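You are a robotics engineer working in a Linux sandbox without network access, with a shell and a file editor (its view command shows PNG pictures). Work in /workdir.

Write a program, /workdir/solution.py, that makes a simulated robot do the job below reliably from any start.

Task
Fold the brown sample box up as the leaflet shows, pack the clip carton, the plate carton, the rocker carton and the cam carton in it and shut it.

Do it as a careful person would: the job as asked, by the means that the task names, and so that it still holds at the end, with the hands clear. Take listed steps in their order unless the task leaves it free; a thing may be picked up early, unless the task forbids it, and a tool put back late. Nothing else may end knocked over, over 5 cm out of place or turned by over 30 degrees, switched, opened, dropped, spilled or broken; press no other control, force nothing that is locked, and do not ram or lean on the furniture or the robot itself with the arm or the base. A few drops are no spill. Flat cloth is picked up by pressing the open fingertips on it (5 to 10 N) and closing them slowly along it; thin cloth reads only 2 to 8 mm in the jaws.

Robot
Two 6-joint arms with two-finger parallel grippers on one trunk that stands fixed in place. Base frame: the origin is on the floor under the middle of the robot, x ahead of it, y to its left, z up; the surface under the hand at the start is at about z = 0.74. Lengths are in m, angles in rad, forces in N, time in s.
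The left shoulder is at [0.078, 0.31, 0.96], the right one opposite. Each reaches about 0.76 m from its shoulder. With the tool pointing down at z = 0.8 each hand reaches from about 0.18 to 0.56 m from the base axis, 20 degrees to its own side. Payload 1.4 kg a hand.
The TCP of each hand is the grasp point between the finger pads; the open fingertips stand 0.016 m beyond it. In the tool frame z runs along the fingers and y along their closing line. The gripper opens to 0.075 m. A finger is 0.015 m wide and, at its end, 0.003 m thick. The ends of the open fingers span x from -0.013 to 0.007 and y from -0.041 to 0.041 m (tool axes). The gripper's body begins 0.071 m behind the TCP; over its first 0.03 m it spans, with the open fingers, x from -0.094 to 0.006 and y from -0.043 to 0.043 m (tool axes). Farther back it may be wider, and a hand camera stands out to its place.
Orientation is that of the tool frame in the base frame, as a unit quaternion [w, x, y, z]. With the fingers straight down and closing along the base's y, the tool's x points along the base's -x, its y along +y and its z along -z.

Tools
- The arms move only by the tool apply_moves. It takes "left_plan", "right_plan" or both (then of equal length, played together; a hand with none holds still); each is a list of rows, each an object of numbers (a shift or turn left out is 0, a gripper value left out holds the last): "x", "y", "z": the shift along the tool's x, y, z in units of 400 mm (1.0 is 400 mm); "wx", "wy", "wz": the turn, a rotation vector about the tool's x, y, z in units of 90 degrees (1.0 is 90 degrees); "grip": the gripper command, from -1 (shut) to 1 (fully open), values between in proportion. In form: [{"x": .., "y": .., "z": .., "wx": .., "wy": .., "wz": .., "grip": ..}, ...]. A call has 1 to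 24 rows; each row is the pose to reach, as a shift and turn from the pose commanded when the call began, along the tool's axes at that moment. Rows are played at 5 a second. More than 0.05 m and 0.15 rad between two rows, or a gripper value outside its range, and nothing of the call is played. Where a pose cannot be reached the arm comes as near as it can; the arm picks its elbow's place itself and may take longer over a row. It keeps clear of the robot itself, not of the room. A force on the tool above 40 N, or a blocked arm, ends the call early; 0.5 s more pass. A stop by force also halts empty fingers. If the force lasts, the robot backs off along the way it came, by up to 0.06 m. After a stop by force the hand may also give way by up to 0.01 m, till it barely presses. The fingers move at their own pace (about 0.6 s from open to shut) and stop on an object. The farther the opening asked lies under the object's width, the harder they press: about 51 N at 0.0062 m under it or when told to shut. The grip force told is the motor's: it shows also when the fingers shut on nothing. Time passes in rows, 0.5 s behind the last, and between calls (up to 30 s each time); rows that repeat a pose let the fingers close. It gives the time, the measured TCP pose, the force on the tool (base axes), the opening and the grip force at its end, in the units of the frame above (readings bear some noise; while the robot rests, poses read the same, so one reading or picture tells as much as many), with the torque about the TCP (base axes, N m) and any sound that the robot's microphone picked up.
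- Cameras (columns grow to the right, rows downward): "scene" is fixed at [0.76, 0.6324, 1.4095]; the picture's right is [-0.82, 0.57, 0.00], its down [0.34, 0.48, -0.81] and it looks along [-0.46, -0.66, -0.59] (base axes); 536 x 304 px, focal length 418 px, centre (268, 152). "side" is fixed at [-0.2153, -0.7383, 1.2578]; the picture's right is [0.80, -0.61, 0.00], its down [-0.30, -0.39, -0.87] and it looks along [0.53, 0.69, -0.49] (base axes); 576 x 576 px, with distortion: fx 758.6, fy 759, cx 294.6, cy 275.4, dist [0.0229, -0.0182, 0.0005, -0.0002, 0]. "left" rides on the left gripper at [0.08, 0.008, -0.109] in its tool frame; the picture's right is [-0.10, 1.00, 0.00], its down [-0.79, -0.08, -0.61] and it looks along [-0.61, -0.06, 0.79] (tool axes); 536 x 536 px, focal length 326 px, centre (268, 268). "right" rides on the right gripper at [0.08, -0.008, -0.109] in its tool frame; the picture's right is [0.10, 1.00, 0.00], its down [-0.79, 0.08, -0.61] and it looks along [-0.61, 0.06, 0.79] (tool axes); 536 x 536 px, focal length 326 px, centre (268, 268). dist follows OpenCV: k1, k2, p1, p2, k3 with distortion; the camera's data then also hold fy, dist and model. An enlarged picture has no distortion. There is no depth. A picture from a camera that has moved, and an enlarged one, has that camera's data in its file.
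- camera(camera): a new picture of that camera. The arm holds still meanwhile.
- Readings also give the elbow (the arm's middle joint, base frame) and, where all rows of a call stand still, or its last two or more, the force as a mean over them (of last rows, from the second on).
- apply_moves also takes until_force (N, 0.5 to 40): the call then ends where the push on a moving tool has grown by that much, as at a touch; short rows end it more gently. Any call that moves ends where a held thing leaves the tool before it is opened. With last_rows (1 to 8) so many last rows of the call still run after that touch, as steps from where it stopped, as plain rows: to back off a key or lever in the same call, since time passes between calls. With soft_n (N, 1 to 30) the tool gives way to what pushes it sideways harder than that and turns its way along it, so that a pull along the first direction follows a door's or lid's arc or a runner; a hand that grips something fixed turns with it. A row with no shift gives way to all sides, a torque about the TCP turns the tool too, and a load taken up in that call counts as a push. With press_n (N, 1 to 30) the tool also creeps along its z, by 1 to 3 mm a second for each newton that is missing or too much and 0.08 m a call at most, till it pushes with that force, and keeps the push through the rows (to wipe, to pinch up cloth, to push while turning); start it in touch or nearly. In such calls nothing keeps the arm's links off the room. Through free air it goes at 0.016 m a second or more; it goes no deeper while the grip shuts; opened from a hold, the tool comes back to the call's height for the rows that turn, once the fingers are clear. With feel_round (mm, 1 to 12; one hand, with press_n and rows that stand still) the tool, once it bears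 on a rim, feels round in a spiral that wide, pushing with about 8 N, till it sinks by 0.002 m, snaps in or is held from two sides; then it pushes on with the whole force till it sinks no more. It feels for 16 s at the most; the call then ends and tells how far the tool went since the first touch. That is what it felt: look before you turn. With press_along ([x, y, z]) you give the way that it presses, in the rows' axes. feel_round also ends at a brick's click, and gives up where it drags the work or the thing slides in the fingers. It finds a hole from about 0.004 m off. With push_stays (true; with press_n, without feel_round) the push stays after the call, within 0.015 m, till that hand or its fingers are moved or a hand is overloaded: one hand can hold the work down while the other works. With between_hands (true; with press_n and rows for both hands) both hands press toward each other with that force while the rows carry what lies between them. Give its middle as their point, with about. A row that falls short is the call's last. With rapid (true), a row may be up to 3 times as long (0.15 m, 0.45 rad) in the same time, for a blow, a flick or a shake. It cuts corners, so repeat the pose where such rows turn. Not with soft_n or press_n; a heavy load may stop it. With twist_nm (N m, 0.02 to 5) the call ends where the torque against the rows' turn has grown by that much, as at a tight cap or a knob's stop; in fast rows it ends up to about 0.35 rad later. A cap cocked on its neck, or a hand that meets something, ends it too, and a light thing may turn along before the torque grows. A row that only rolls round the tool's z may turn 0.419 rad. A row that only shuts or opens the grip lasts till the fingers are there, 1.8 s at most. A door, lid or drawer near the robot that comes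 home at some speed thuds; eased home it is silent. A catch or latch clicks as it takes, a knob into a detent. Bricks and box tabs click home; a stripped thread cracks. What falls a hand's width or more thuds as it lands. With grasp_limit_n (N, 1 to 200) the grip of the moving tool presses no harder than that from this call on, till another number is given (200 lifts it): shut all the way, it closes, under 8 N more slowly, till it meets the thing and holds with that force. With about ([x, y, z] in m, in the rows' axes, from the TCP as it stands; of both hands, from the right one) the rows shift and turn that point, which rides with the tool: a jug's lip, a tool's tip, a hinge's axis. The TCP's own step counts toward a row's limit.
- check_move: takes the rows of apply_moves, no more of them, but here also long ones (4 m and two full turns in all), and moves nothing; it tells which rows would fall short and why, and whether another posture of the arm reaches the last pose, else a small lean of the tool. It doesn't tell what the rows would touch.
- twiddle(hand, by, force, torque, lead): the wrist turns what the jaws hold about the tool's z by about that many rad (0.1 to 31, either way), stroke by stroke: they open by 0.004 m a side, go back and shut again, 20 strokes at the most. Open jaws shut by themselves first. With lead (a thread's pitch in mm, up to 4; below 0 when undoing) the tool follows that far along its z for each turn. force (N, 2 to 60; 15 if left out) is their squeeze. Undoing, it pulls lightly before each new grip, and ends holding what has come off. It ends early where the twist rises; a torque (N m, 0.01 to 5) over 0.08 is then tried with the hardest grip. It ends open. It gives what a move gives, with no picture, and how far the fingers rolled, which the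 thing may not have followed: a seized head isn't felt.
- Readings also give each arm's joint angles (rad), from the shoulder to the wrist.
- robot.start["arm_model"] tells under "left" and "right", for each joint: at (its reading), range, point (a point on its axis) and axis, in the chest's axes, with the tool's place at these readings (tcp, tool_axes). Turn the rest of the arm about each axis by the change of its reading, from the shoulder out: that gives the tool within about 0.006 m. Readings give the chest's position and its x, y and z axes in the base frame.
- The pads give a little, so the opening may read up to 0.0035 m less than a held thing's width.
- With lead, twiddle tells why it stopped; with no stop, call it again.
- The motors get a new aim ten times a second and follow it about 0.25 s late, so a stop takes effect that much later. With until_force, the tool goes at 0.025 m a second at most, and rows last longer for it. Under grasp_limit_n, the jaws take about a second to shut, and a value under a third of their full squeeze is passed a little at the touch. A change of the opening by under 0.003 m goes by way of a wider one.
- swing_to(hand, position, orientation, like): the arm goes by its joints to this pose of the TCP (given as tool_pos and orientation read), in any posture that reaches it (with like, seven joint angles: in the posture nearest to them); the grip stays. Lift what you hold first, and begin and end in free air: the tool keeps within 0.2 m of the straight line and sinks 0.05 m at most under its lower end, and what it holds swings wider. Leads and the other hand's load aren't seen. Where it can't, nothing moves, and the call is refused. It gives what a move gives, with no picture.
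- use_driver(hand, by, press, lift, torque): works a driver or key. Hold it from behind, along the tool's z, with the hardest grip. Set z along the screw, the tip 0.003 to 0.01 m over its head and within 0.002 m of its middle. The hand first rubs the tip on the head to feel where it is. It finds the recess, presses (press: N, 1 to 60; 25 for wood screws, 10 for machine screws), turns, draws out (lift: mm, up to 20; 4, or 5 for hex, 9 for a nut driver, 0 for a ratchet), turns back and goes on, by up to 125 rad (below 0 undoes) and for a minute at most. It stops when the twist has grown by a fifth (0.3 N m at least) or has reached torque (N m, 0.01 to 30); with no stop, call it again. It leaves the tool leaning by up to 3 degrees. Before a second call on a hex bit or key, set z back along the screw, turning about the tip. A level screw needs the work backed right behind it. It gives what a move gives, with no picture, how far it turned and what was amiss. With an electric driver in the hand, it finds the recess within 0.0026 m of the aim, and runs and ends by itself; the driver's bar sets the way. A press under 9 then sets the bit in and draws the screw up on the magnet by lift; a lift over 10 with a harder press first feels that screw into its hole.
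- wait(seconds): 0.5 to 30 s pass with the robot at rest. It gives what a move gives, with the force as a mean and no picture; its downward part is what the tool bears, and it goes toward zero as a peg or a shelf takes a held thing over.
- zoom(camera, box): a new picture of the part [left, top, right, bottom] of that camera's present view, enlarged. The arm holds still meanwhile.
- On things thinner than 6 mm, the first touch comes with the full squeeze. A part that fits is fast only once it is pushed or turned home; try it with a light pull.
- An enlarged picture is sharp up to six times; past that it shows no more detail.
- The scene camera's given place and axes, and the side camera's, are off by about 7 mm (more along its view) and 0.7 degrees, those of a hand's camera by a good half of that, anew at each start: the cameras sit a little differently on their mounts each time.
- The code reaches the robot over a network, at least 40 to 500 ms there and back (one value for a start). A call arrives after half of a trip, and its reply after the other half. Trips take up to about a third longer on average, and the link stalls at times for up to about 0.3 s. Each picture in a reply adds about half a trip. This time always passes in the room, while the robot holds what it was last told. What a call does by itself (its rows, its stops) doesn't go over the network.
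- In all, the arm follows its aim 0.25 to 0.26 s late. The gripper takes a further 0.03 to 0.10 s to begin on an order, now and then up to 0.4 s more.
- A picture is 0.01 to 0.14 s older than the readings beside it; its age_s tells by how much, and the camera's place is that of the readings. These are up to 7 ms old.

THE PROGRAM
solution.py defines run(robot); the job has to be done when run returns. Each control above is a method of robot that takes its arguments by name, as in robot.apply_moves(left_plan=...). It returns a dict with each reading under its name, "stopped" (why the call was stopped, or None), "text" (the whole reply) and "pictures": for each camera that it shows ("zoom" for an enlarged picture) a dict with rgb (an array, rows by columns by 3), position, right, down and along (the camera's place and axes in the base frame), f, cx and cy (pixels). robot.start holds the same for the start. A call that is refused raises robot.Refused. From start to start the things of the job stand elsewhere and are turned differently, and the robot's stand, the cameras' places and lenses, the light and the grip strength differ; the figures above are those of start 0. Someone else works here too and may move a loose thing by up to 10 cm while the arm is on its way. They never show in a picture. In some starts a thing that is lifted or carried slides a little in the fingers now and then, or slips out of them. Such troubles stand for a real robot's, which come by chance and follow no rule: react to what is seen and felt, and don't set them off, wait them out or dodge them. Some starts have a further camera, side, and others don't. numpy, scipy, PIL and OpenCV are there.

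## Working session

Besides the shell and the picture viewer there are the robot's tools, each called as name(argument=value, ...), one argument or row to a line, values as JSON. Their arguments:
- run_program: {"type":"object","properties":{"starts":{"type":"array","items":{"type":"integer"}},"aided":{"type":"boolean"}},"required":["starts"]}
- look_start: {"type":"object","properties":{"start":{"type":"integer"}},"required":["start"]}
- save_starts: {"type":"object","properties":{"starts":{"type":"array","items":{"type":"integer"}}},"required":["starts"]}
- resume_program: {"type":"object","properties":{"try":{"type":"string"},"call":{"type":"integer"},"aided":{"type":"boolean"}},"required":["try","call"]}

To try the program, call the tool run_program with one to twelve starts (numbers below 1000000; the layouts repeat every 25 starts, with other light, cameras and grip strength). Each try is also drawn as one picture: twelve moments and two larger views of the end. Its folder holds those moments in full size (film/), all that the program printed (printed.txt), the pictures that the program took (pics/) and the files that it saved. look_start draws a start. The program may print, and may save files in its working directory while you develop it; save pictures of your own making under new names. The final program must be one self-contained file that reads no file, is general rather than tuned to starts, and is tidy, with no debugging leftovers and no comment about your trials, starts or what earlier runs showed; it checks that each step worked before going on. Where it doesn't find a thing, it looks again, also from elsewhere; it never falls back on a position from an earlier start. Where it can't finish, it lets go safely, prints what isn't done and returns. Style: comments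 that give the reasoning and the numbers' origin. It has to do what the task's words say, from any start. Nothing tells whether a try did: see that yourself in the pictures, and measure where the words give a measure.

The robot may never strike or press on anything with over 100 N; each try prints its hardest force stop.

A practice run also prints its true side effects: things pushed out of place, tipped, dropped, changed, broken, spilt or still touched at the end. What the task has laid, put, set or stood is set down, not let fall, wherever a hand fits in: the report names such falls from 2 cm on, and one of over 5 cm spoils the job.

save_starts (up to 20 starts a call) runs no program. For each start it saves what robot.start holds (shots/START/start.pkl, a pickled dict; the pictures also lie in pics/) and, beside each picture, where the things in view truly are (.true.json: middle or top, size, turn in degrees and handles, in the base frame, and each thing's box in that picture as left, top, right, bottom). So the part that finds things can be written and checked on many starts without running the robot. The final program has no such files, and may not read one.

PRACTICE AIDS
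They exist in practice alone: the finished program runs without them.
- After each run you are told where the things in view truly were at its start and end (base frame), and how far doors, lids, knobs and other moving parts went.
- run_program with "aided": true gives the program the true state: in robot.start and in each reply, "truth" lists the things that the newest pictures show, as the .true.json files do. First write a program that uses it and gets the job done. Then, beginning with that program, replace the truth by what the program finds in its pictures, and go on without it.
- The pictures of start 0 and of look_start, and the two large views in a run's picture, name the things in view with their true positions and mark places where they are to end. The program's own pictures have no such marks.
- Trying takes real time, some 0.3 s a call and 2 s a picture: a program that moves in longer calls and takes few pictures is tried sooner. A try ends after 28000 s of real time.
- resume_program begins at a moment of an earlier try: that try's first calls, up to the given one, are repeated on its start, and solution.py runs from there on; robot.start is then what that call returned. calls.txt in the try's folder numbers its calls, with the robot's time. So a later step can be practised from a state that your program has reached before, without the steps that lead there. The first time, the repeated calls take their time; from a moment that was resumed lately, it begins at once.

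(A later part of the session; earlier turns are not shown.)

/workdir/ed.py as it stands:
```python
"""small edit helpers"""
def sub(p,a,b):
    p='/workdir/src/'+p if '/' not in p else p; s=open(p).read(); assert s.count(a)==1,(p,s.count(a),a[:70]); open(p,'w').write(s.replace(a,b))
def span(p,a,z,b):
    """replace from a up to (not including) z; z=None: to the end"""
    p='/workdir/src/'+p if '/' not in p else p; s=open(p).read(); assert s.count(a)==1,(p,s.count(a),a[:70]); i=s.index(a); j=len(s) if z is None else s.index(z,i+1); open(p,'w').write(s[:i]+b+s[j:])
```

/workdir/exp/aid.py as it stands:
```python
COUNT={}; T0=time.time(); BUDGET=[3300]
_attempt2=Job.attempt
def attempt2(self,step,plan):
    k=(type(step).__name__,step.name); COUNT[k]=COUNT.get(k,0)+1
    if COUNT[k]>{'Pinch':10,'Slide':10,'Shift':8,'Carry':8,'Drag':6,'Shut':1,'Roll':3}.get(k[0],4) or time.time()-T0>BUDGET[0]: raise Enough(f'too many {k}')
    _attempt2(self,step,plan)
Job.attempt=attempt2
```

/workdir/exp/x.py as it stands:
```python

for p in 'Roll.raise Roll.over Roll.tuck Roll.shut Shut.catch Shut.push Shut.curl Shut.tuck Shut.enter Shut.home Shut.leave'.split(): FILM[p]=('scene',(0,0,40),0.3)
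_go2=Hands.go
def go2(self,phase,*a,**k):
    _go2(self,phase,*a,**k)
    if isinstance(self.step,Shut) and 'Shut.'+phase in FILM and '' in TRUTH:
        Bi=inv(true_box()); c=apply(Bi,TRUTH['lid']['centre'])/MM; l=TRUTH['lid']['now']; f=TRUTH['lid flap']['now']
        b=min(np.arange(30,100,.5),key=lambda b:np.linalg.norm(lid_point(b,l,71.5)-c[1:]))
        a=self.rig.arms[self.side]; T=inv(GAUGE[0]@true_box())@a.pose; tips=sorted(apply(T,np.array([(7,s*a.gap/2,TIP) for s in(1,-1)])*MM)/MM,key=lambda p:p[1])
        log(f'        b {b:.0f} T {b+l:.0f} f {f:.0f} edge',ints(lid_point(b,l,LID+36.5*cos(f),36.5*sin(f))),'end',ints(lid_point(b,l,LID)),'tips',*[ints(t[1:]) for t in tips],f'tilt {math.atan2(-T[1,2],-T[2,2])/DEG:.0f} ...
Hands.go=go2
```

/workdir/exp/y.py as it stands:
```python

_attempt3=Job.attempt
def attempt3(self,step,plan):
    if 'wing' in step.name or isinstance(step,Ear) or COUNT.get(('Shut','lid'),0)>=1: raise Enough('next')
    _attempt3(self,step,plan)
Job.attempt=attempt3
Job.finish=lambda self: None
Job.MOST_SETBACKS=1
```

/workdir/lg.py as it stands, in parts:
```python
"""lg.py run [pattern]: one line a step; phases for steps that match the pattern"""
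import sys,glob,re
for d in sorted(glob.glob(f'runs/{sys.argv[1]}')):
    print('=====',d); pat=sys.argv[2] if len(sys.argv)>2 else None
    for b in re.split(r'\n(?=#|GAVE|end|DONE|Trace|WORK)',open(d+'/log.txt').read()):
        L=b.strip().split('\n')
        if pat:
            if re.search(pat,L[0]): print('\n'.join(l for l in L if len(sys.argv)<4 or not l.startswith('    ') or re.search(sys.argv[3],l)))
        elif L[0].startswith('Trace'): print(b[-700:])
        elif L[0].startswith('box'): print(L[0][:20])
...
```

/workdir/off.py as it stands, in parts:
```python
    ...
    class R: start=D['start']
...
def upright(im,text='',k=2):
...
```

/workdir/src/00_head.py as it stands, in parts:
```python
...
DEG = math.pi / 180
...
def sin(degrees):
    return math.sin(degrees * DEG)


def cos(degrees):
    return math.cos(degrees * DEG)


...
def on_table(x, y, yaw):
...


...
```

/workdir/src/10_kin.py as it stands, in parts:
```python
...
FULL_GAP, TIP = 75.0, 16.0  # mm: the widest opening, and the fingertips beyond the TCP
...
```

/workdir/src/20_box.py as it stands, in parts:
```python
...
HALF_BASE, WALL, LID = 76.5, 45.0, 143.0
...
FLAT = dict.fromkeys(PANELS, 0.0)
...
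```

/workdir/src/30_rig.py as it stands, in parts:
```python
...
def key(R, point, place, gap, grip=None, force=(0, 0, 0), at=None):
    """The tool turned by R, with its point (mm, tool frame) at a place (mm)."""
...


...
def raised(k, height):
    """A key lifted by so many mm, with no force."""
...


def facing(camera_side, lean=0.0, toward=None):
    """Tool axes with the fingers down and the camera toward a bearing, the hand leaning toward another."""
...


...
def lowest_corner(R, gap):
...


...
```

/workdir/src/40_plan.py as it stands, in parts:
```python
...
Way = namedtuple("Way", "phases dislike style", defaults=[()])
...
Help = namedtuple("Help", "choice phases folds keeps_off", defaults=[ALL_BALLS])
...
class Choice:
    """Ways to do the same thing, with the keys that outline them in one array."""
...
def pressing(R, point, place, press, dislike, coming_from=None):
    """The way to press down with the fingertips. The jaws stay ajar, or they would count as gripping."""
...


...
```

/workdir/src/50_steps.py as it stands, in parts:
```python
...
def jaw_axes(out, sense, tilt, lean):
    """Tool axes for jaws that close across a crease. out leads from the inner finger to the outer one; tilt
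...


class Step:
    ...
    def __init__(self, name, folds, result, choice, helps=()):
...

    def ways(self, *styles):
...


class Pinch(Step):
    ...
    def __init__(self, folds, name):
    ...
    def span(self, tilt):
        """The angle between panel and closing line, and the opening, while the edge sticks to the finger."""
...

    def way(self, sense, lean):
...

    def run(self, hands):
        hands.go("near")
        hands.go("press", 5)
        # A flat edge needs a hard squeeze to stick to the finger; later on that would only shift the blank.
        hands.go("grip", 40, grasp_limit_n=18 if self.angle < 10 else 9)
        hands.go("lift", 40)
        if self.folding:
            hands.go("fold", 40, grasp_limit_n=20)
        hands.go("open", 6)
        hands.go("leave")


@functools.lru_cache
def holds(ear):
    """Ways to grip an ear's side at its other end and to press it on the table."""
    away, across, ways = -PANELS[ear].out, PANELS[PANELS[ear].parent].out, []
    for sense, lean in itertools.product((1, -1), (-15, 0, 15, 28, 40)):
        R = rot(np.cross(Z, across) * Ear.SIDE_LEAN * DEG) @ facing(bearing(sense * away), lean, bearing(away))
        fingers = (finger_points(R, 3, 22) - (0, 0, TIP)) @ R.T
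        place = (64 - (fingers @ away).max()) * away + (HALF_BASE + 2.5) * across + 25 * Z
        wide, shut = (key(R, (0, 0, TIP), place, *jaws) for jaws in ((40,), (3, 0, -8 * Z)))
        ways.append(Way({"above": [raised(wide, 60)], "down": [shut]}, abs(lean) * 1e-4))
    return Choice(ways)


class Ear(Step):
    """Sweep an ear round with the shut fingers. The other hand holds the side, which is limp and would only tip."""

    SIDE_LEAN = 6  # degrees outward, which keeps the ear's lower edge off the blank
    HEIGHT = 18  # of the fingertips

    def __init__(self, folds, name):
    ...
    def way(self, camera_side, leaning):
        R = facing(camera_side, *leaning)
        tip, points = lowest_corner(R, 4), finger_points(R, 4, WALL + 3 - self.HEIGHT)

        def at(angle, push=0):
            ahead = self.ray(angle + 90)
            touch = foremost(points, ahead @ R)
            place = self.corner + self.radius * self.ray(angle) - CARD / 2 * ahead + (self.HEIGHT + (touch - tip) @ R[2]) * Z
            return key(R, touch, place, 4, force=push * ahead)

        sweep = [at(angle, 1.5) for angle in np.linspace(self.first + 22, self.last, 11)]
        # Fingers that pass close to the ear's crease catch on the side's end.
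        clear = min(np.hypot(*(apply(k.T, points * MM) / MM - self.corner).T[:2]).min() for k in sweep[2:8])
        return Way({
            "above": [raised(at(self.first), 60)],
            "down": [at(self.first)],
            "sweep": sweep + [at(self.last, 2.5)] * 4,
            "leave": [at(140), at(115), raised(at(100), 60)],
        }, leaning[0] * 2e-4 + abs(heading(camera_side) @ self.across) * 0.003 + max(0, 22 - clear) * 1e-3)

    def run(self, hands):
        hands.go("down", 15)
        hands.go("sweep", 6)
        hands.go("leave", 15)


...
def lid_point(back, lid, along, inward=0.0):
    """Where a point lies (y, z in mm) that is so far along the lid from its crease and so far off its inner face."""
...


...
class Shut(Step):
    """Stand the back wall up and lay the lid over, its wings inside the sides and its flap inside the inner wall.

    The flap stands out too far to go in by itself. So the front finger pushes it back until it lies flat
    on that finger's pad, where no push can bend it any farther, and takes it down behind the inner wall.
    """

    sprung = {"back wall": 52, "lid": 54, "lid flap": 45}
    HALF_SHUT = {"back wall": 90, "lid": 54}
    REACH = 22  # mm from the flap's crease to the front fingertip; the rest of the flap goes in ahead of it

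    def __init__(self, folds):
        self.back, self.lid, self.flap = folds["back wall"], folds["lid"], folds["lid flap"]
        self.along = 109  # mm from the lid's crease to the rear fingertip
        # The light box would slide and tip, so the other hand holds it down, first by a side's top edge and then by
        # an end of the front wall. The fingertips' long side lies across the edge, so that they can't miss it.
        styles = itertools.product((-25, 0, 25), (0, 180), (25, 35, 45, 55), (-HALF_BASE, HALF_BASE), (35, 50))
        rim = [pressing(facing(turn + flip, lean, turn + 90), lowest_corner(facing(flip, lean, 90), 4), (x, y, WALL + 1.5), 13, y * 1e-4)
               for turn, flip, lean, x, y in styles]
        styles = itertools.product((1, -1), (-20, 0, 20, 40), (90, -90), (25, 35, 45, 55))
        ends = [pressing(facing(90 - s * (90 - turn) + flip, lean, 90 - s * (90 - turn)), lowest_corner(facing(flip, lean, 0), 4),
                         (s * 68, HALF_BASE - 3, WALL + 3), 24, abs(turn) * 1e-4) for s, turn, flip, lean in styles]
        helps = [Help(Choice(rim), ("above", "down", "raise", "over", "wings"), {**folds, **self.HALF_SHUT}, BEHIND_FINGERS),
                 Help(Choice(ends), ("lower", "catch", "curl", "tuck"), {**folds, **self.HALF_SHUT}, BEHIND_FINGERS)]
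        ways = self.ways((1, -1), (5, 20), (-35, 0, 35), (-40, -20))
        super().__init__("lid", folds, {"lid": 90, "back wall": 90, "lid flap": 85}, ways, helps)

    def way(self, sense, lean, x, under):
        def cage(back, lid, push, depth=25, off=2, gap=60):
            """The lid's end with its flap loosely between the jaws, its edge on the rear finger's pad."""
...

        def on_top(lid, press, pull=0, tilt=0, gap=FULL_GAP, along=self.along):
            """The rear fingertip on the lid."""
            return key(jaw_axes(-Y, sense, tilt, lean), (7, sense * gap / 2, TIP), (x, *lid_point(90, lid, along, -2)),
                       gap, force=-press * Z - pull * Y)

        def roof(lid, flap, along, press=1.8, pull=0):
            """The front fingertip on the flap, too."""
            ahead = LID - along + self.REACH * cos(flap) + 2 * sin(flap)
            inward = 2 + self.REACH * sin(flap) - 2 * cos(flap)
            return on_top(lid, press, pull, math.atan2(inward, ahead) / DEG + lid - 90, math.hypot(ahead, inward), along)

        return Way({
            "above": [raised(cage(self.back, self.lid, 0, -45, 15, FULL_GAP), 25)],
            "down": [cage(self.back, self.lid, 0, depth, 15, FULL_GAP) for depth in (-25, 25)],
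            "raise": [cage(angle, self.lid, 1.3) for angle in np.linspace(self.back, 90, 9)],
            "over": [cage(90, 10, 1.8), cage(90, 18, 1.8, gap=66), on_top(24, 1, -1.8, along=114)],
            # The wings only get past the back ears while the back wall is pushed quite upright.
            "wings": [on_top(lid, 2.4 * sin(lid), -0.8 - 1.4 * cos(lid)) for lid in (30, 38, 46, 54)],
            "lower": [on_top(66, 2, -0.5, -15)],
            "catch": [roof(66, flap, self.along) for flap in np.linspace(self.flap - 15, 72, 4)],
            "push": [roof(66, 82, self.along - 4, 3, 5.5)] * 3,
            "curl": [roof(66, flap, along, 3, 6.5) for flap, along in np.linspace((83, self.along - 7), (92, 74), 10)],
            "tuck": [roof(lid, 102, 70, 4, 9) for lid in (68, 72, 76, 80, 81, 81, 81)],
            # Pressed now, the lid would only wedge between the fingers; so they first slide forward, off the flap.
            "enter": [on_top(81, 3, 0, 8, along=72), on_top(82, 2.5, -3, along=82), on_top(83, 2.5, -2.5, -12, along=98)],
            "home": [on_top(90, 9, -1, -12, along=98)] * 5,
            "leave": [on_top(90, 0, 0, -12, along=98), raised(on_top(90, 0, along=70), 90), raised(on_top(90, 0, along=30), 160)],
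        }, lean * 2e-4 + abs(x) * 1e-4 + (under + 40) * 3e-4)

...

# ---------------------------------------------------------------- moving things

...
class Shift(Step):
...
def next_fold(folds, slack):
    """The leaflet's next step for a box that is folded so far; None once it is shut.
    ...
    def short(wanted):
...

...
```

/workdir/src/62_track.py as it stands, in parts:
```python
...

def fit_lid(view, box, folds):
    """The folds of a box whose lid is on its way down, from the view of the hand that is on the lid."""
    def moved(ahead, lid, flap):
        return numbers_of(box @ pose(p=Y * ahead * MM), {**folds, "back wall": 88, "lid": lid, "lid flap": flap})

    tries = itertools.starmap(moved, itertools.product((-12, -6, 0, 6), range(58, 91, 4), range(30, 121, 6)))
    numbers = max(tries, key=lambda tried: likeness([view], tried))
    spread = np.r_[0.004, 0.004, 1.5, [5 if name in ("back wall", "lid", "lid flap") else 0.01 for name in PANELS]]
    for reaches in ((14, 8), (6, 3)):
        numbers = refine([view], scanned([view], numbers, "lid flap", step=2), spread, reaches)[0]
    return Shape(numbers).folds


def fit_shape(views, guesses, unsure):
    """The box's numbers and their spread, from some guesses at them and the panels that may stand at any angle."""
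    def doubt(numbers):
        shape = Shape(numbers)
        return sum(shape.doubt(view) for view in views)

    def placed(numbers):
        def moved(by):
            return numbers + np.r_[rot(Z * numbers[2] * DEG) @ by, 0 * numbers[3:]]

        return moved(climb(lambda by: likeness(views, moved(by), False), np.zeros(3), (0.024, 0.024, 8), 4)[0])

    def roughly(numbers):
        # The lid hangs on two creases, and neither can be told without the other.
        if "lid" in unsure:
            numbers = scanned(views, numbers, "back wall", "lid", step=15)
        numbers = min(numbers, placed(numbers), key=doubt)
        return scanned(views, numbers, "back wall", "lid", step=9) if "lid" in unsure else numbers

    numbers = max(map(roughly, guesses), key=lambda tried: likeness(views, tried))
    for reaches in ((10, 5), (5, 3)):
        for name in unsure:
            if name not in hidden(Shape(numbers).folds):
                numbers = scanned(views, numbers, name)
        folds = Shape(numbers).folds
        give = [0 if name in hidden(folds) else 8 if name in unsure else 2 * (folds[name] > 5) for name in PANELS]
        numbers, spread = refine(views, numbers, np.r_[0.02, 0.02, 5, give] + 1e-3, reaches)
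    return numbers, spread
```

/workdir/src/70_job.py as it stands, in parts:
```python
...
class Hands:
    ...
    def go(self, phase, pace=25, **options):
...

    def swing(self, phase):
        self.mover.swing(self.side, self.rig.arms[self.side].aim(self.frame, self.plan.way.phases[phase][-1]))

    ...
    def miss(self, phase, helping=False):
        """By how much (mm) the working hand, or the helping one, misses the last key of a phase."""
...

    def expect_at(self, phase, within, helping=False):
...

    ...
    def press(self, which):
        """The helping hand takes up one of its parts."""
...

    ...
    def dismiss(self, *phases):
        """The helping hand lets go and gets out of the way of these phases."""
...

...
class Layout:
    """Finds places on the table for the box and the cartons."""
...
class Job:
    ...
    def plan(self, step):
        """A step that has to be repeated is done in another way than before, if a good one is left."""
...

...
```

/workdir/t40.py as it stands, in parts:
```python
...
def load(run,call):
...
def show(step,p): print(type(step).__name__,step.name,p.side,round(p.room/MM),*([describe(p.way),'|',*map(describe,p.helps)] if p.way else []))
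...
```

resume_program(
  try="059_start107",
  call=747,
  aided=true,
)

```text
start 107: the program ran to its end; ended at 1402 s after 59 calls; force stops 0; side effects: none; picture: runs/066_start107/film.png
truly, at the start (base frame, m): brown sample box middle [0.391, -0.185, 0.741], turned 169.0 degrees; clip carton middle [0.47, 0.06, 0.75], turned 67.0 degrees; brown sample box inside top [0.39, -0.187, 0.743], turned 169.0 degrees; plate carton middle [0.387, 0.057, 0.75], turned 42.0 degrees; rocker carton middle [0.602, 0.137, 0.75], turned -176.0 degrees; cam carton middle [0.457, 0.147, 0.75], turned -68.0 degrees; brown sample box right side middle [0.294, -0.166, 0.741], turned to -0.0 degrees (shut 90.0, open 0.0); brown sample box right front ear middle [0.314, -0.066, 0.741], turned to -0.0 degrees (shut 90.0, open 0.0); module grid middle [0.37, 0.58, 0.744], turned -89.0 degrees; cap nut middle [0.365, 0.41, 0.748], turned -90.0 degrees; brown sample box front wall middle [0.41, -0.088, 0.741], turned to -0.0 degrees (shut 90.0, open 0.0); brown sample box wall top middle [0.415, -0.063, 0.741], turned to 0.0 degrees (shut 90.0, open 0.0); lamp lens middle [0.43, 0.41, 0.746], turned -90.0 degrees; brown sample box inner wall middle [0.42, -0.038, 0.741], turned to 0.0 degrees (shut 90.0, open 0.0); back box middle [0.485, 0.58, 0.774], turned -90.0 degrees; brown sample box right back ear middle [0.274, -0.263, 0.741], turned to 0.0 degrees (shut 90.0, open 0.0)
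truly, at the end (base frame, m): brown sample box middle [0.375, -0.05, 0.741], turned -166.0 degrees; clip carton middle [0.337, -0.036, 0.753], turned -166.0 degrees; brown sample box inside top [0.376, -0.052, 0.743], turned -166.0 degrees; plate carton middle [0.398, -0.021, 0.753], turned 13.0 degrees; rocker carton middle [0.413, -0.074, 0.753], turned -167.0 degrees; cam carton middle [0.352, -0.09, 0.753], turned 13.0 degrees; brown sample box lid flap middle [0.396, -0.135, 0.922], turned to 79.5 degrees (shut 90.0, open 0.0); brown sample box lid middle [0.401, -0.153, 0.848], turned to 39.7 degrees (shut 90.0, open 0.0); brown sample box left lid wing middle [0.466, -0.119, 0.851], turned to 91.8 degrees (shut 90.0, open 0.0); brown sample box right lid wing middle [0.327, -0.153, 0.851], turned to 89.7 degrees (shut 90.0, open 0.0); brown sample box wall top middle [0.358, 0.021, 0.787], turned to 78.6 degrees (shut 90.0, open 0.0); brown sample box front wall middle [0.357, 0.024, 0.764], turned to 89.5 degrees (shut 90.0, open 0.0); brown sample box inner wall middle [0.359, 0.017, 0.766], turned to 100.4 degrees (shut 90.0, open 0.0); brown sample box right side middle [0.301, -0.069, 0.764], turned to 88.6 degrees (shut 90.0, open 0.0); brown sample box back wall middle [0.397, -0.139, 0.759], turned to 50.2 degrees (shut 90.0, open 0.0); brown sample box left back ear middle [0.442, -0.107, 0.764], turned to 94.3 degrees (shut 90.0, open 0.0)
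truly, parts that move: brown sample box right side turns from 90 (shut) to 0 (open) degrees: -0 at the start, -0 to 88.6 on the way, 88.6 at the end; brown sample box right front ear turns from 90 (shut) to 0 (open) degrees: -0 at the start, -0 to -0 on the way, -0 at the end; brown sample box front wall turns from 90 (shut) to 0 (open) degrees: -0 at the start, -0 to 90.6 on the way, 89.5 at the end; brown sample box wall top turns from 90 (shut) to 0 (open) degrees: 0 at the start, 0 to 78.6 on the way, 78.6 at the end; brown sample box inner wall turns from 90 (shut) to 0 (open) degrees: 0 at the start, 0 to 101.1 on the way, 100.4 at the end; brown sample box right back ear turns from 90 (shut) to 0 (open) degrees: 0 at the start, 0 to 102.3 on the way, 95 at the end; brown sample box left back ear turns from 90 (shut) to 0 (open) degrees: 92.7 at the start, 92.6 to 94.3 on the way, 94.3 at the end; brown sample box left side turns from 90 (shut) to 0 (open) degrees: 88.7 at the start, 88.7 to 90.5 on the way, 90.3 at the end
```

```bash
cd /workdir && python3 lg.py '066*' Shut | cut -c1-150 | grep -v 'look\|down\|raise\|over'
```

```text
===== runs/066_start107
#763 Shut lid r4 cam 167 lean 44>-120 x-49 | cam 155 lean 45>65 x80 cam 130 lean 25>40 x71 
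    wings: err 0,5,0 gap 75/75 sq 0 F 1,-1,2 
    lower: err 1,0,-1 gap 75/75 sq 0 F 5,2,0 
    catch: err -1,3,-2 gap 45/44 sq 0 F -3,-2,1 {Rback ear: 91, lid: 69, wall top: 78, inner wall: 101, lid flap: 66} box 1,3,0
        b 88 T 156 f 66 edge 80,79 end 53,103 tips 26,92 71,88 tilt 5
    push: err -4,-12,-1 gap 45/45 sq 1 F 0,3,2 {lid: 71, lid flap: 100} box 1,3,0
        b 84 T 155 f 100 edge 58,71 end 48,107 tips 8,92 53,85 tilt 10
    curl: err -6,-21,-3 gap 75/74 sq 1 F 3,3,3 {lid: 67, lid flap: 119} 
        b 83 T 150 f 119 edge 42,81 end 42,118 tips -33,76 42,76 tilt 0
    tuck: err -13,-45,7 gap 74/74 sq 2 F 0,0,3 {Rback ear: 89, lid: 64, lid flap: 129} 
        b 82 T 146 f 129 edge 32,90 end 36,126 tips -53,66 17,41 tilt 20
    enter: err -18,-53,10 gap 75/75 sq 5 F 0,-6,13 {Rback ear: 102, lid: 49, lid flap: 136} box -2,6,-2
        b 91 T 140 f 136 edge 30,102 end 34,138 tips -39,71 36,69 tilt 1
    home: err -12,-43,23 gap 75/75 sq 5 F -4,-3,26 {back wall: 91, lid: 46} box 5,19,-2
        b 91 T 137 f 136 edge 27,107 end 29,143 tips -42,71 33,73 tilt -1
    leave: err -1,1,-3 gap 74/75 sq 0 F -1,0,-1 {lid: 40, front wall: 90, lid flap: 80} box 8,41,-5
        b 50 T 90 f 80 edge -70,186 end -106,179 tips -90,205 -16,205 tilt -1
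  => 378,-51,13 {front wall: 96, back wall: 50, lid: 41, lid flap: 82, Lback ear: 91} TRUE {front wall: 90}
```

```bash
cd /workdir && cat > e_tmp.py <<'EOF'
from ed import *
f='src/50_steps.py'
span(f,'    The flap stands out too far to go in by itself.','    sprung = {"back wall": 52','''    The flap stands out too far to go in by itself. So while the rear fingertip takes the lid down, the front one
    pushes the flap back, and no farther than need be: only its spring against the inner wall keeps the lid shut.
    """

''')
sub(f,'''        self.along = 109  # mm from the lid's crease to the rear fingertip
''','''        self.along, self.push = 109, 3.0  # mm from the lid's crease to the rear fingertip, and N on the flap
''')
sub(f,'WALL + 3), 24, abs(turn)','WALL + 3), 14, abs(turn)')
sub(f,'("lower", "catch", "curl", "tuck"), {','("lower", "catch", "curl", "tuck", "enter"), {')
span(f,'        def on_top(lid, press, pull=0','        return Way({\n            "above": [raised(cage','''        def on_top(lid, press, pull=0, tilt=0, gap=FULL_GAP, along=self.along):
            """The rear fingertip on the lid. Under a pull the back wall leans until the wings meet the ears."""
            leaning = 6 * (pull > 0)
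            return key(jaw_axes(-Y, sense, tilt, lean), (7, sense * gap / 2, TIP), (x, *lid_point(90 - leaning, lid + leaning, along, -2)),
                       gap, force=-press * Z - pull * Y)

        def roof(lid, flap, press=1.8, pull=0, along=self.along):
            """The front fingertip on the flap, too."""
            ahead = LID - along + self.REACH * cos(flap) + 2 * sin(flap)
            inward = 2 + self.REACH * sin(flap) - 2 * cos(flap)
            return on_top(lid, press, pull, math.atan2(inward, ahead) / DEG + lid - 90, math.hypot(ahead, inward), along)

        slid = self.along - 8  # the rear tip slides back as the flap gives
''')
span(f,'            "catch": [roof(66','        }, lean * 2e-4 + abs(x) * 1e-4 + (under + 40)','''            "catch": [roof(66, flap) for flap in np.linspace(self.flap - 15, 72, 4)],
            "curl": [roof(66, 94, 3, self.push, slid)] * 3,
            "tuck": [roof(lid, 94, 3.3, self.push, slid) for lid in (70, 75, 80, 80, 80)],
            "enter": [roof(81, 86, 3.5, 0.5, slid), on_top(83, 4, 0.1, 5, 58, slid), on_top(84, 4, 0.1, -12, 58, slid)],
            "home": [on_top(90, 9, 0, -12, 58, slid)] * 5,
            "leave": [on_top(90, 0, 0, -12, 58, slid), raised(on_top(90, 0, along=70), 90), raised(on_top(90, 0, along=30), 160)],
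''')
span(f,'''    def run(self, hands):
        hands.expect_at("down", 12, helping=True)''','# ---------------------------------------------------------------- moving things','''    def run(self, hands):
        hands.expect_at("down", 12, helping=True)
        for phase in ("down", "raise", "over"):
            hands.go(phase, 15)
        hands.go("wings", 6, grasp_limit_n=15)
        hands.expect_at("wings", 14)
        self.along += hands.miss("wings") @ (0, sin(54), cos(54))
        hands.revise()
        hands.go("lower", 6)
        hands.mover.scene.folds.update(self.HALF_SHUT)
        hands.press(1)
        hands.expect_at("down", 12, helping=True)
        hands.go("catch", 6)
        self.insist(hands, "curl", lambda ahead, high: ahead > 5)
        self.insist(hands, "tuck", lambda ahead, high: ahead > -4 and high > 5)
        hands.go("enter", 6)
        hands.dismiss("home", "leave")
        hands.go("home", 6)
        hands.go("leave")

    def insist(self, hands, phase, is_short):
        """Push ever harder on the flap for as long as the hand stops short."""
        for _ in range(5):
            hands.go(phase, 6)
            if not is_short(*hands.miss(phase)[1:]):
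                break
            self.push += 1
            hands.revise()


''')
sub('src/70_job.py','''    def swing(self, phase):
''','''    def revise(self):
        """Make the keys anew, after the step has changed its numbers."""
        self.plan = self.plan._replace(way=self.step.way(*self.plan.way.style)._replace(style=self.plan.way.style))

    def swing(self, phase):
''')
EOF
python3 e_tmp.py; ./mk.sh src/*.py exp/dev.py exp/aid.py exp/state.py exp/x.py exp/y.py;  python3 t42.py 059_start113:762
```

```text
here [ 0.42 -0.06 -4.51]
256 [131, 78, 18, 125, 57, 7]
[ 0.38 -0.   30.  ] [41, 34, 34] Shut lid right 34 cam 167 lean 44>-120 x-14 y-261 | cam 155 lean 45>65 x80 y43 cam 130 lean 55>40 x77 y81
[ 0.44  0.03 30.  ] [32, 32, 32] Shut lid right 32 cam 173 lean 28>-137 x-49 y-245 | cam 155 lean 45>65 x80 y43 cam 130 lean 35>40 x73 y78
[ 0.4  -0.15 30.  ] [32, 26, 26] Shut lid right 26 cam 173 lean 28>-137 x-14 y-245 | cam 155 lean 35>65 x79 y56 cam 130 lean 55>40 x77 y81
[ 0.4   0.03 30.  ] [26, 26, 26] Shut lid right 26 cam 167 lean 44>-120 x-14 y-261 | cam 155 lean 45>65 x80 y43 cam 130 lean 55>40 x77 y81
[ 0.38 -0.18 30.  ] [32, 23, 23] Shut lid right 23 cam 173 lean 28>-137 x-14 y-245 | cam 155 lean 35>65 x79 y56 cam 130 lean 55>40 x77 y81
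[ 0.38  0.03 20.  ] [44, 36, 15] Shut lid right 15 cam 167 lean 44>-120 x-49 y-261 | cam 155 lean 45>65 x80 y43 cam 130 lean 35>40 x73 y78
[  0.4   -0.15 -30.  ] [19, 19, 13] Shut lid right 13 cam 178 lean 21>-104 x31 y-246 | cam -155 lean 55>115 x-81 y45 cam -130 lean 55>140 x-77 y81
[ 0.4  -0.06 20.  ] [49, 33, 12] Shut lid right 12 cam 167 lean 44>-120 x-49 y-261 | cam 155 lean 45>65 x80 y43 cam 130 lean 35>40 x73 y78
```

resume_program(
  try="059_start107",
  call=747,
  aided=true,
)

```text
start 107: the program ran to its end; ended at 1386 s after 58 calls; force stops 0; side effects: none; picture: runs/067_start107/film.png
truly, at the start (base frame, m): brown sample box middle [0.391, -0.185, 0.741], turned 169.0 degrees; clip carton middle [0.47, 0.06, 0.75], turned 67.0 degrees; brown sample box inside top [0.39, -0.187, 0.743], turned 169.0 degrees; plate carton middle [0.387, 0.057, 0.75], turned 42.0 degrees; rocker carton middle [0.602, 0.137, 0.75], turned -176.0 degrees; cam carton middle [0.457, 0.147, 0.75], turned -68.0 degrees; brown sample box right side middle [0.294, -0.166, 0.741], turned to -0.0 degrees (shut 90.0, open 0.0); brown sample box right front ear middle [0.314, -0.066, 0.741], turned to -0.0 degrees (shut 90.0, open 0.0); module grid middle [0.37, 0.58, 0.744], turned -89.0 degrees; cap nut middle [0.365, 0.41, 0.748], turned -90.0 degrees; brown sample box front wall middle [0.41, -0.088, 0.741], turned to -0.0 degrees (shut 90.0, open 0.0); brown sample box wall top middle [0.415, -0.063, 0.741], turned to 0.0 degrees (shut 90.0, open 0.0); lamp lens middle [0.43, 0.41, 0.746], turned -90.0 degrees; brown sample box inner wall middle [0.42, -0.038, 0.741], turned to 0.0 degrees (shut 90.0, open 0.0); back box middle [0.485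, 0.58, 0.774], turned -90.0 degrees; brown sample box right back ear middle [0.274, -0.263, 0.741], turned to 0.0 degrees (shut 90.0, open 0.0)
truly, at the end (base frame, m): brown sample box middle [0.419, -0.058, 0.741], turned -151.0 degrees; clip carton middle [0.378, -0.054, 0.753], turned -151.0 degrees; brown sample box inside top [0.42, -0.059, 0.743], turned -151.0 degrees; plate carton middle [0.434, -0.024, 0.753], turned 28.0 degrees; rocker carton middle [0.461, -0.071, 0.753], turned -152.0 degrees; cam carton middle [0.406, -0.102, 0.753], turned 28.0 degrees; brown sample box wall top middle [0.383, 0.006, 0.787], turned to 78.1 degrees (shut 90.0, open 0.0); brown sample box right front ear middle [0.341, -0.017, 0.764], turned to 89.6 degrees (shut 90.0, open 0.0); brown sample box front wall middle [0.382, 0.009, 0.764], turned to 89.5 degrees (shut 90.0, open 0.0); brown sample box inner wall middle [0.385, 0.003, 0.766], turned to 100.8 degrees (shut 90.0, open 0.0); brown sample box lid flap middle [0.387, -0.001, 0.762], turned to 85.0 degrees (shut 90.0, open 0.0); brown sample box lid middle [0.422, -0.064, 0.783], turned to 94.7 degrees (shut 90.0, open 0.0); brown sample box right back ear middle [0.41, -0.147, 0.764], turned to 90.7 degrees (shut 90.0, open 0.0); brown sample box right side middle [0.352, -0.095, 0.764], turned to 89.6 degrees (shut 90.0, open 0.0); brown sample box right lid wing middle [0.358, -0.097, 0.766], turned to 89.1 degrees (shut 90.0, open 0.0); brown sample box back wall middle [0.457, -0.126, 0.764], turned to 87.9 degrees (shut 90.0, open 0.0)
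truly, parts that move: brown sample box right side turns from 90 (shut) to 0 (open) degrees: -0 at the start, -0 to 89.6 on the way, 89.6 at the end; brown sample box right front ear turns from 90 (shut) to 0 (open) degrees: -0 at the start, -0 to 89.7 on the way, 89.6 at the end; brown sample box front wall turns from 90 (shut) to 0 (open) degrees: -0 at the start, -0 to 89.6 on the way, 89.5 at the end; brown sample box wall top turns from 90 (shut) to 0 (open) degrees: 0 at the start, 0 to 78.2 on the way, 78.1 at the end; brown sample box inner wall turns from 90 (shut) to 0 (open) degrees: 0 at the start, 0 to 101.1 on the way, 100.8 at the end; brown sample box right back ear turns from 90 (shut) to 0 (open) degrees: 0 at the start, 0 to 90.7 on the way, 90.7 at the end; brown sample box left back ear turns from 90 (shut) to 0 (open) degrees: 92.7 at the start, 90.6 to 92.7 on the way, 90.6 at the end; brown sample box left side turns from 90 (shut) to 0 (open) degrees: 88.7 at the start, 88.6 to 89.6 on the way, 89.6 at the end
```

```bash
cd /workdir && python3 lg.py '067*' Shut | cut -c1-150 | grep -v 'look\|down\|raise\|over'
```

```text
===== runs/067_start107
#764 Shut lid r21 cam 173 lean 28>-137 x-14 | cam 155 lean 45>65 x80 cam 130 lean 45>40 x75 
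    wings: err -1,6,0 gap 75/75 sq 0 F -1,-1,2 
    lower: err -1,0,-2 gap 75/75 sq 0 F 2,0,2 
    catch: err -2,2,-3 gap 45/44 sq 0 F -7,-1,0 {Lside: 89, back wall: 89, lid: 68, wall top: 78, inner wall: 101, front wall: 90, lid flap: 66} 
        b 88 T 156 f 66 edge 80,79 end 53,104 tips 27,91 72,87 tilt 5
    curl: err -1,-1,-2 gap 45/45 sq 1 F 0,3,2 {lid: 72, lid flap: 92} 
        b 84 T 157 f 92 edge 64,68 end 51,102 tips 12,89 57,82 tilt 8
    tuck: err -2,-1,-4 gap 45/45 sq 2 F -1,2,1 {lid: 85, lid flap: 96} 
        b 86 T 171 f 96 edge 64,32 end 62,68 tips 20,62 62,46 tilt 22
    enter: err -5,-10,-7 gap 58/58 sq 0 F -2,-1,3 {lid: 89, lid flap: 90} 
        b 86 T 175 f 90 edge 67,22 end 63,58 tips 12,53 69,62 tilt -9
    home: err -6,-11,-7 gap 58/58 sq 0 F 1,-2,8 {lid: 92, lid flap: 88} 
        b 90 T 183 f 88 edge 66,3 end 67,39 tips 16,42 73,52 tilt -10
    leave: err 0,1,-6 gap 75/75 sq 0 F -2,1,-2 {Lback ear: 91, lid: 95, lid flap: 85} 
        b 88 T 183 f 85 edge 66,3 end 65,40 tips -47,203 28,203 tilt 0
  => 421,-58,29 {back wall: 91, lid: 94, lid flap: 90, Lback ear: 90, Rside: 92, Rback ear: 90}
```

```bash
cd /workdir && cat > t43.py <<'EOF'
"""which second pins would be possible at all"""
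from t40 import *
from collections import Counter
run,call=sys.argv[1].split(':'); P=load(run,int(call)); step=next_fold(P.scene.folds,dict.fromkeys(FLAT,3)); L=Layout(P)
ends=[pressing(R,lowest_corner(R,4),(s*68,73.5,48),14,abs(R[2,0])*0.01+(1-abs(R[1,0]))*0.005) for s in(1,-1) for c in range(0,360,20) for l in(20,35,50) for t in(-30,0,30,60,90) for R in [facing(c,l,90-s*(90-t))]]
H=step.helps; H2=[H[0],H[1]._replace(choice=Choice(ends))]
for yaw in range(-70,71,20):
  n=Counter(); ex=None
  for x in (.34,.4,.46,.52):
    for y in (-.15,-.08,0,.08):
        B=on_table(x,y,yaw)
        for i,hs in enumerate((H[:1],H,H2)):
            step.helps=hs; p=P.plan(step,B); n[i]+=p.room>0.01
            if p.room<0.01 and i==0: break
            if i==2 and p.room>0.01: ex=p
  print(yaw,[n[i] for i in range(3)],end=' '); show(step,ex) if ex else print()
EOF
time python3 t43.py 059_start113:762
```

```text
-70 [0, 0, 0] 
-50 [0, 0, 0] 
-30 [np.int64(4), np.int64(1), np.int64(3)] Shut lid right 10 cam 173 lean 28>-137 x21 y-245 | cam -155 lean 55>115 x-81 y45 cam -113 lean 50>120 x-73 y79
-10 [np.int64(7), np.int64(0), np.int64(6)] Shut lid right 14 cam 167 lean 44>-120 x21 y-261 | cam -155 lean 45>115 x-80 y58 cam -132 lean 50>90 x-69 y81
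10 [np.int64(7), np.int64(0), np.int64(7)] Shut lid right 18 cam 167 lean 44>-120 x-49 y-261 | cam 180 lean 55>90 x76 y46 cam -96 lean 35>60 x70 y76
30 [np.int64(9), np.int64(7), np.int64(9)] Shut lid right 26 cam 173 lean 28>-137 x-49 y-245 | cam 155 lean 45>65 x80 y43 cam 142 lean 35>60 x74 y77
50 [np.int64(2), np.int64(2), np.int64(2)] Shut lid right 13 cam 173 lean 28>-137 x-14 y-245 | cam 155 lean 45>65 x80 y43 cam 120 lean 50>30 x77 y79
70 [0, 0, 0] 
real	0m5.078s
user	0m4.661s
sys	0m0.375s
```

```bash
cd /workdir && cat > e_tmp.py <<'EOF'
from ed import *
f='src/50_steps.py'
span(f,'''        # The light box would slide and tip, so the other hand holds it down, first''','''        helps = [Help(Choice(rim)''','''        # The light box would slide and tip, so the other hand holds it down: first by a side's top edge, with
        # the fingertips' long side across it so that they can't miss it, and then by an end of the front wall.
        styles = itertools.product((-25, 0, 25), (0, 180), (25, 35, 45, 55), (-HALF_BASE, HALF_BASE), (35, 50))
        rim = [pressing(facing(turn + flip, lean, turn + 90), lowest_corner(facing(flip, lean, 90), 4), (x, y, WALL + 1.5), 13, y * 1e-4)
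               for turn, flip, lean, x, y in styles]
        ends = []
        for end, camera_side, lean, aside in itertools.product((1, -1), range(0, 360, 20), (20, 35, 50), (0, 30, 60, 90)):
            R = facing(camera_side, lean, 90 - end * aside)
            ends.append(pressing(R, lowest_corner(R, 4), (end * 68, HALF_BASE - 3.5, WALL + 3), 14, (1 - abs(R[1, 0])) * 0.01))
''')
span(f,'''        slid = self.along - 8''','''            "lower": [on_top(66''','''        def behind(back, push, off=0):
            """The shut fingers on the lid, close to its crease."""
            return key(jaw_axes(-Y, sense, -45, lean), (7, 0, TIP), (x, *lid_point(back, self.lid, 12, -4 - off)), 4,
                       force=push * (Y * sin(back + 25) + Z * cos(back + 25)))

        # The wings only get past the back ears while the back wall is pushed quite upright.
        if self.lid < 25:
            above = raised(cage(self.back, self.lid, 0, -45, 15, FULL_GAP), 25)
            down = [cage(self.back, self.lid, 0, depth, 15, FULL_GAP) for depth in (-25, 25)]
            raising = [cage(angle, self.lid, 1.3) for angle in np.linspace(self.back, 90, 9)]
            raising += [cage(90, 10, 1.8), cage(90, 18, 1.8, gap=66), on_top(24, 1, -1.8, along=114)]
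            wings = [on_top(lid, 2.4 * sin(lid), -0.8 - 1.4 * cos(lid)) for lid in (30, 38, 46, 54, 60)]
        else:
            # A lid that has sprung open again is bent already. Pushed at its end, it would come down too early.
            above, down = raised(behind(self.back, 0, 35), 45), [behind(self.back, 0, 12)]
            raising = [behind(angle, push) for angle, push in np.linspace((self.back, 1), (90, 3.5), 6)]
            wings = [on_top(60, press, -0.9 * press, -40, gap, along) for press, gap, along in np.linspace((3.5, 4, 25), (2, FULL_GAP, 109), 6)]
        slid = self.along - 8  # the rear tip slides back as the flap gives
        return Way({
            "above": [above],
            "down": down,
            "raise": raising,
            "wings": wings,
''')
sub(f,'''        for phase in ("down", "raise", "over"):
            hands.go(phase, 15)
''','''        hands.go("down", 15)
        hands.go("raise", 15)
''')
sub(f,'("above", "down", "raise", "over", "wings")','("above", "down", "raise", "wings")')
sub(f,'(0, sin(54), cos(54))','(0, sin(60), cos(60))')
sub(f,'''            "home": [on_top(90, 9, 0, -12, 58, slid)] * 5,
            "leave": [on_top(90, 0, 0, -12, 58, slid),''','''            # The front tip lands on the wall's top, which keeps the lid from being pushed in too deep.
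            "home": [on_top(90, 5, 0, -2, 56, slid)] * 5,
            "leave": [on_top(90, 0, 0, -2, 56, slid),''')
sub(f,'on_top(83, 4, 0.1, 5, 58, slid), on_top(84, 4, 0.1, -12, 58, slid)','on_top(83, 3.5, 0.1, 5, 56, slid), on_top(84, 3.5, 0.1, -8, 56, slid)')
span('src/62_track.py','def fit_lid(','def fit_shape(','')
EOF
python3 e_tmp.py; grep -n 'back wall\|lid' runs/064_start107/log.txt | tail -3 | cut -c1-120; tail -3 runs/064_start107/calls.txt | cut -c1-100; sed -i "s/'Shut':1,'Roll':3/'Shut':3,'Roll':3/" exp/aid.py;  sed -i 's/Shut.catch Shut.push/Shut.wings Shut.catch/' exp/x.py; ./mk.sh src/*.py exp/dev.py exp/aid.py exp/x.py; python3 t40.py 059_start107:747 064_start107:831
```

```text
25:  => 388,-92,19 {front wall: 88, back wall: 54, lid: 39, lid flap: 67, Rside: 92, Rlid wing: 97} TRUE {Rlid wing: 90}
31:  => 379,-92,20 {} TRUE {Rlid wing: 90}
32:GAVE UP too many (Shut, lid)
829 1413.3 s swing_to
830 1414.6 s swing_to
831 1414.7 s camera
Shut lid right 15 cam 167 lean 44>-120 x21 y-262 | cam -155 lean 45>115 x-80 y58 cam -132 lean 50>90 x-69 y80
    (28, 4, 'tuck')    (78, 13, 'down')    (64, 14, 'down')
Shut lid None -1000
```

```bash
cd /workdir && cat > e_tmp.py <<'EOF'
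from ed import *
f='src/50_steps.py'
sub(f,'''        ways = self.ways((1, -1), (5, 20), (-35, 0, 35), (-40, -20))
        super().__init__("lid", folds, {"lid": 90, "back wall": 90, "lid flap": 85}, ways, helps)''','''        result = {"lid": 90, "back wall": 90, "lid flap": 85}
        super().__init__("lid", {**folds, **result}, result, self.ways((1, -1), (5, 20), (-35, 0, 35), (-40, -20)), helps)''')
EOF
python3 e_tmp.py; ./mk.sh src/*.py exp/dev.py exp/aid.py exp/x.py; python3 t40.py 059_start107:747 064_start107:831
```

```text
Shut lid right 15 cam 167 lean 44>-120 x21 y-262 | cam -155 lean 45>115 x-80 y58 cam -132 lean 50>90 x-69 y80
    (28, 4, 'tuck')    (78, 13, 'down')    (64, 14, 'down')
Shut lid right 28 cam 166 lean 48>-117 x-34 y-130 | cam 155 lean 35>65 x79 y41 cam -115 lean 35>30 x71 y74
    (25, 4, 'tuck')    (64, 13, 'down')    (59, 14, 'down')
```

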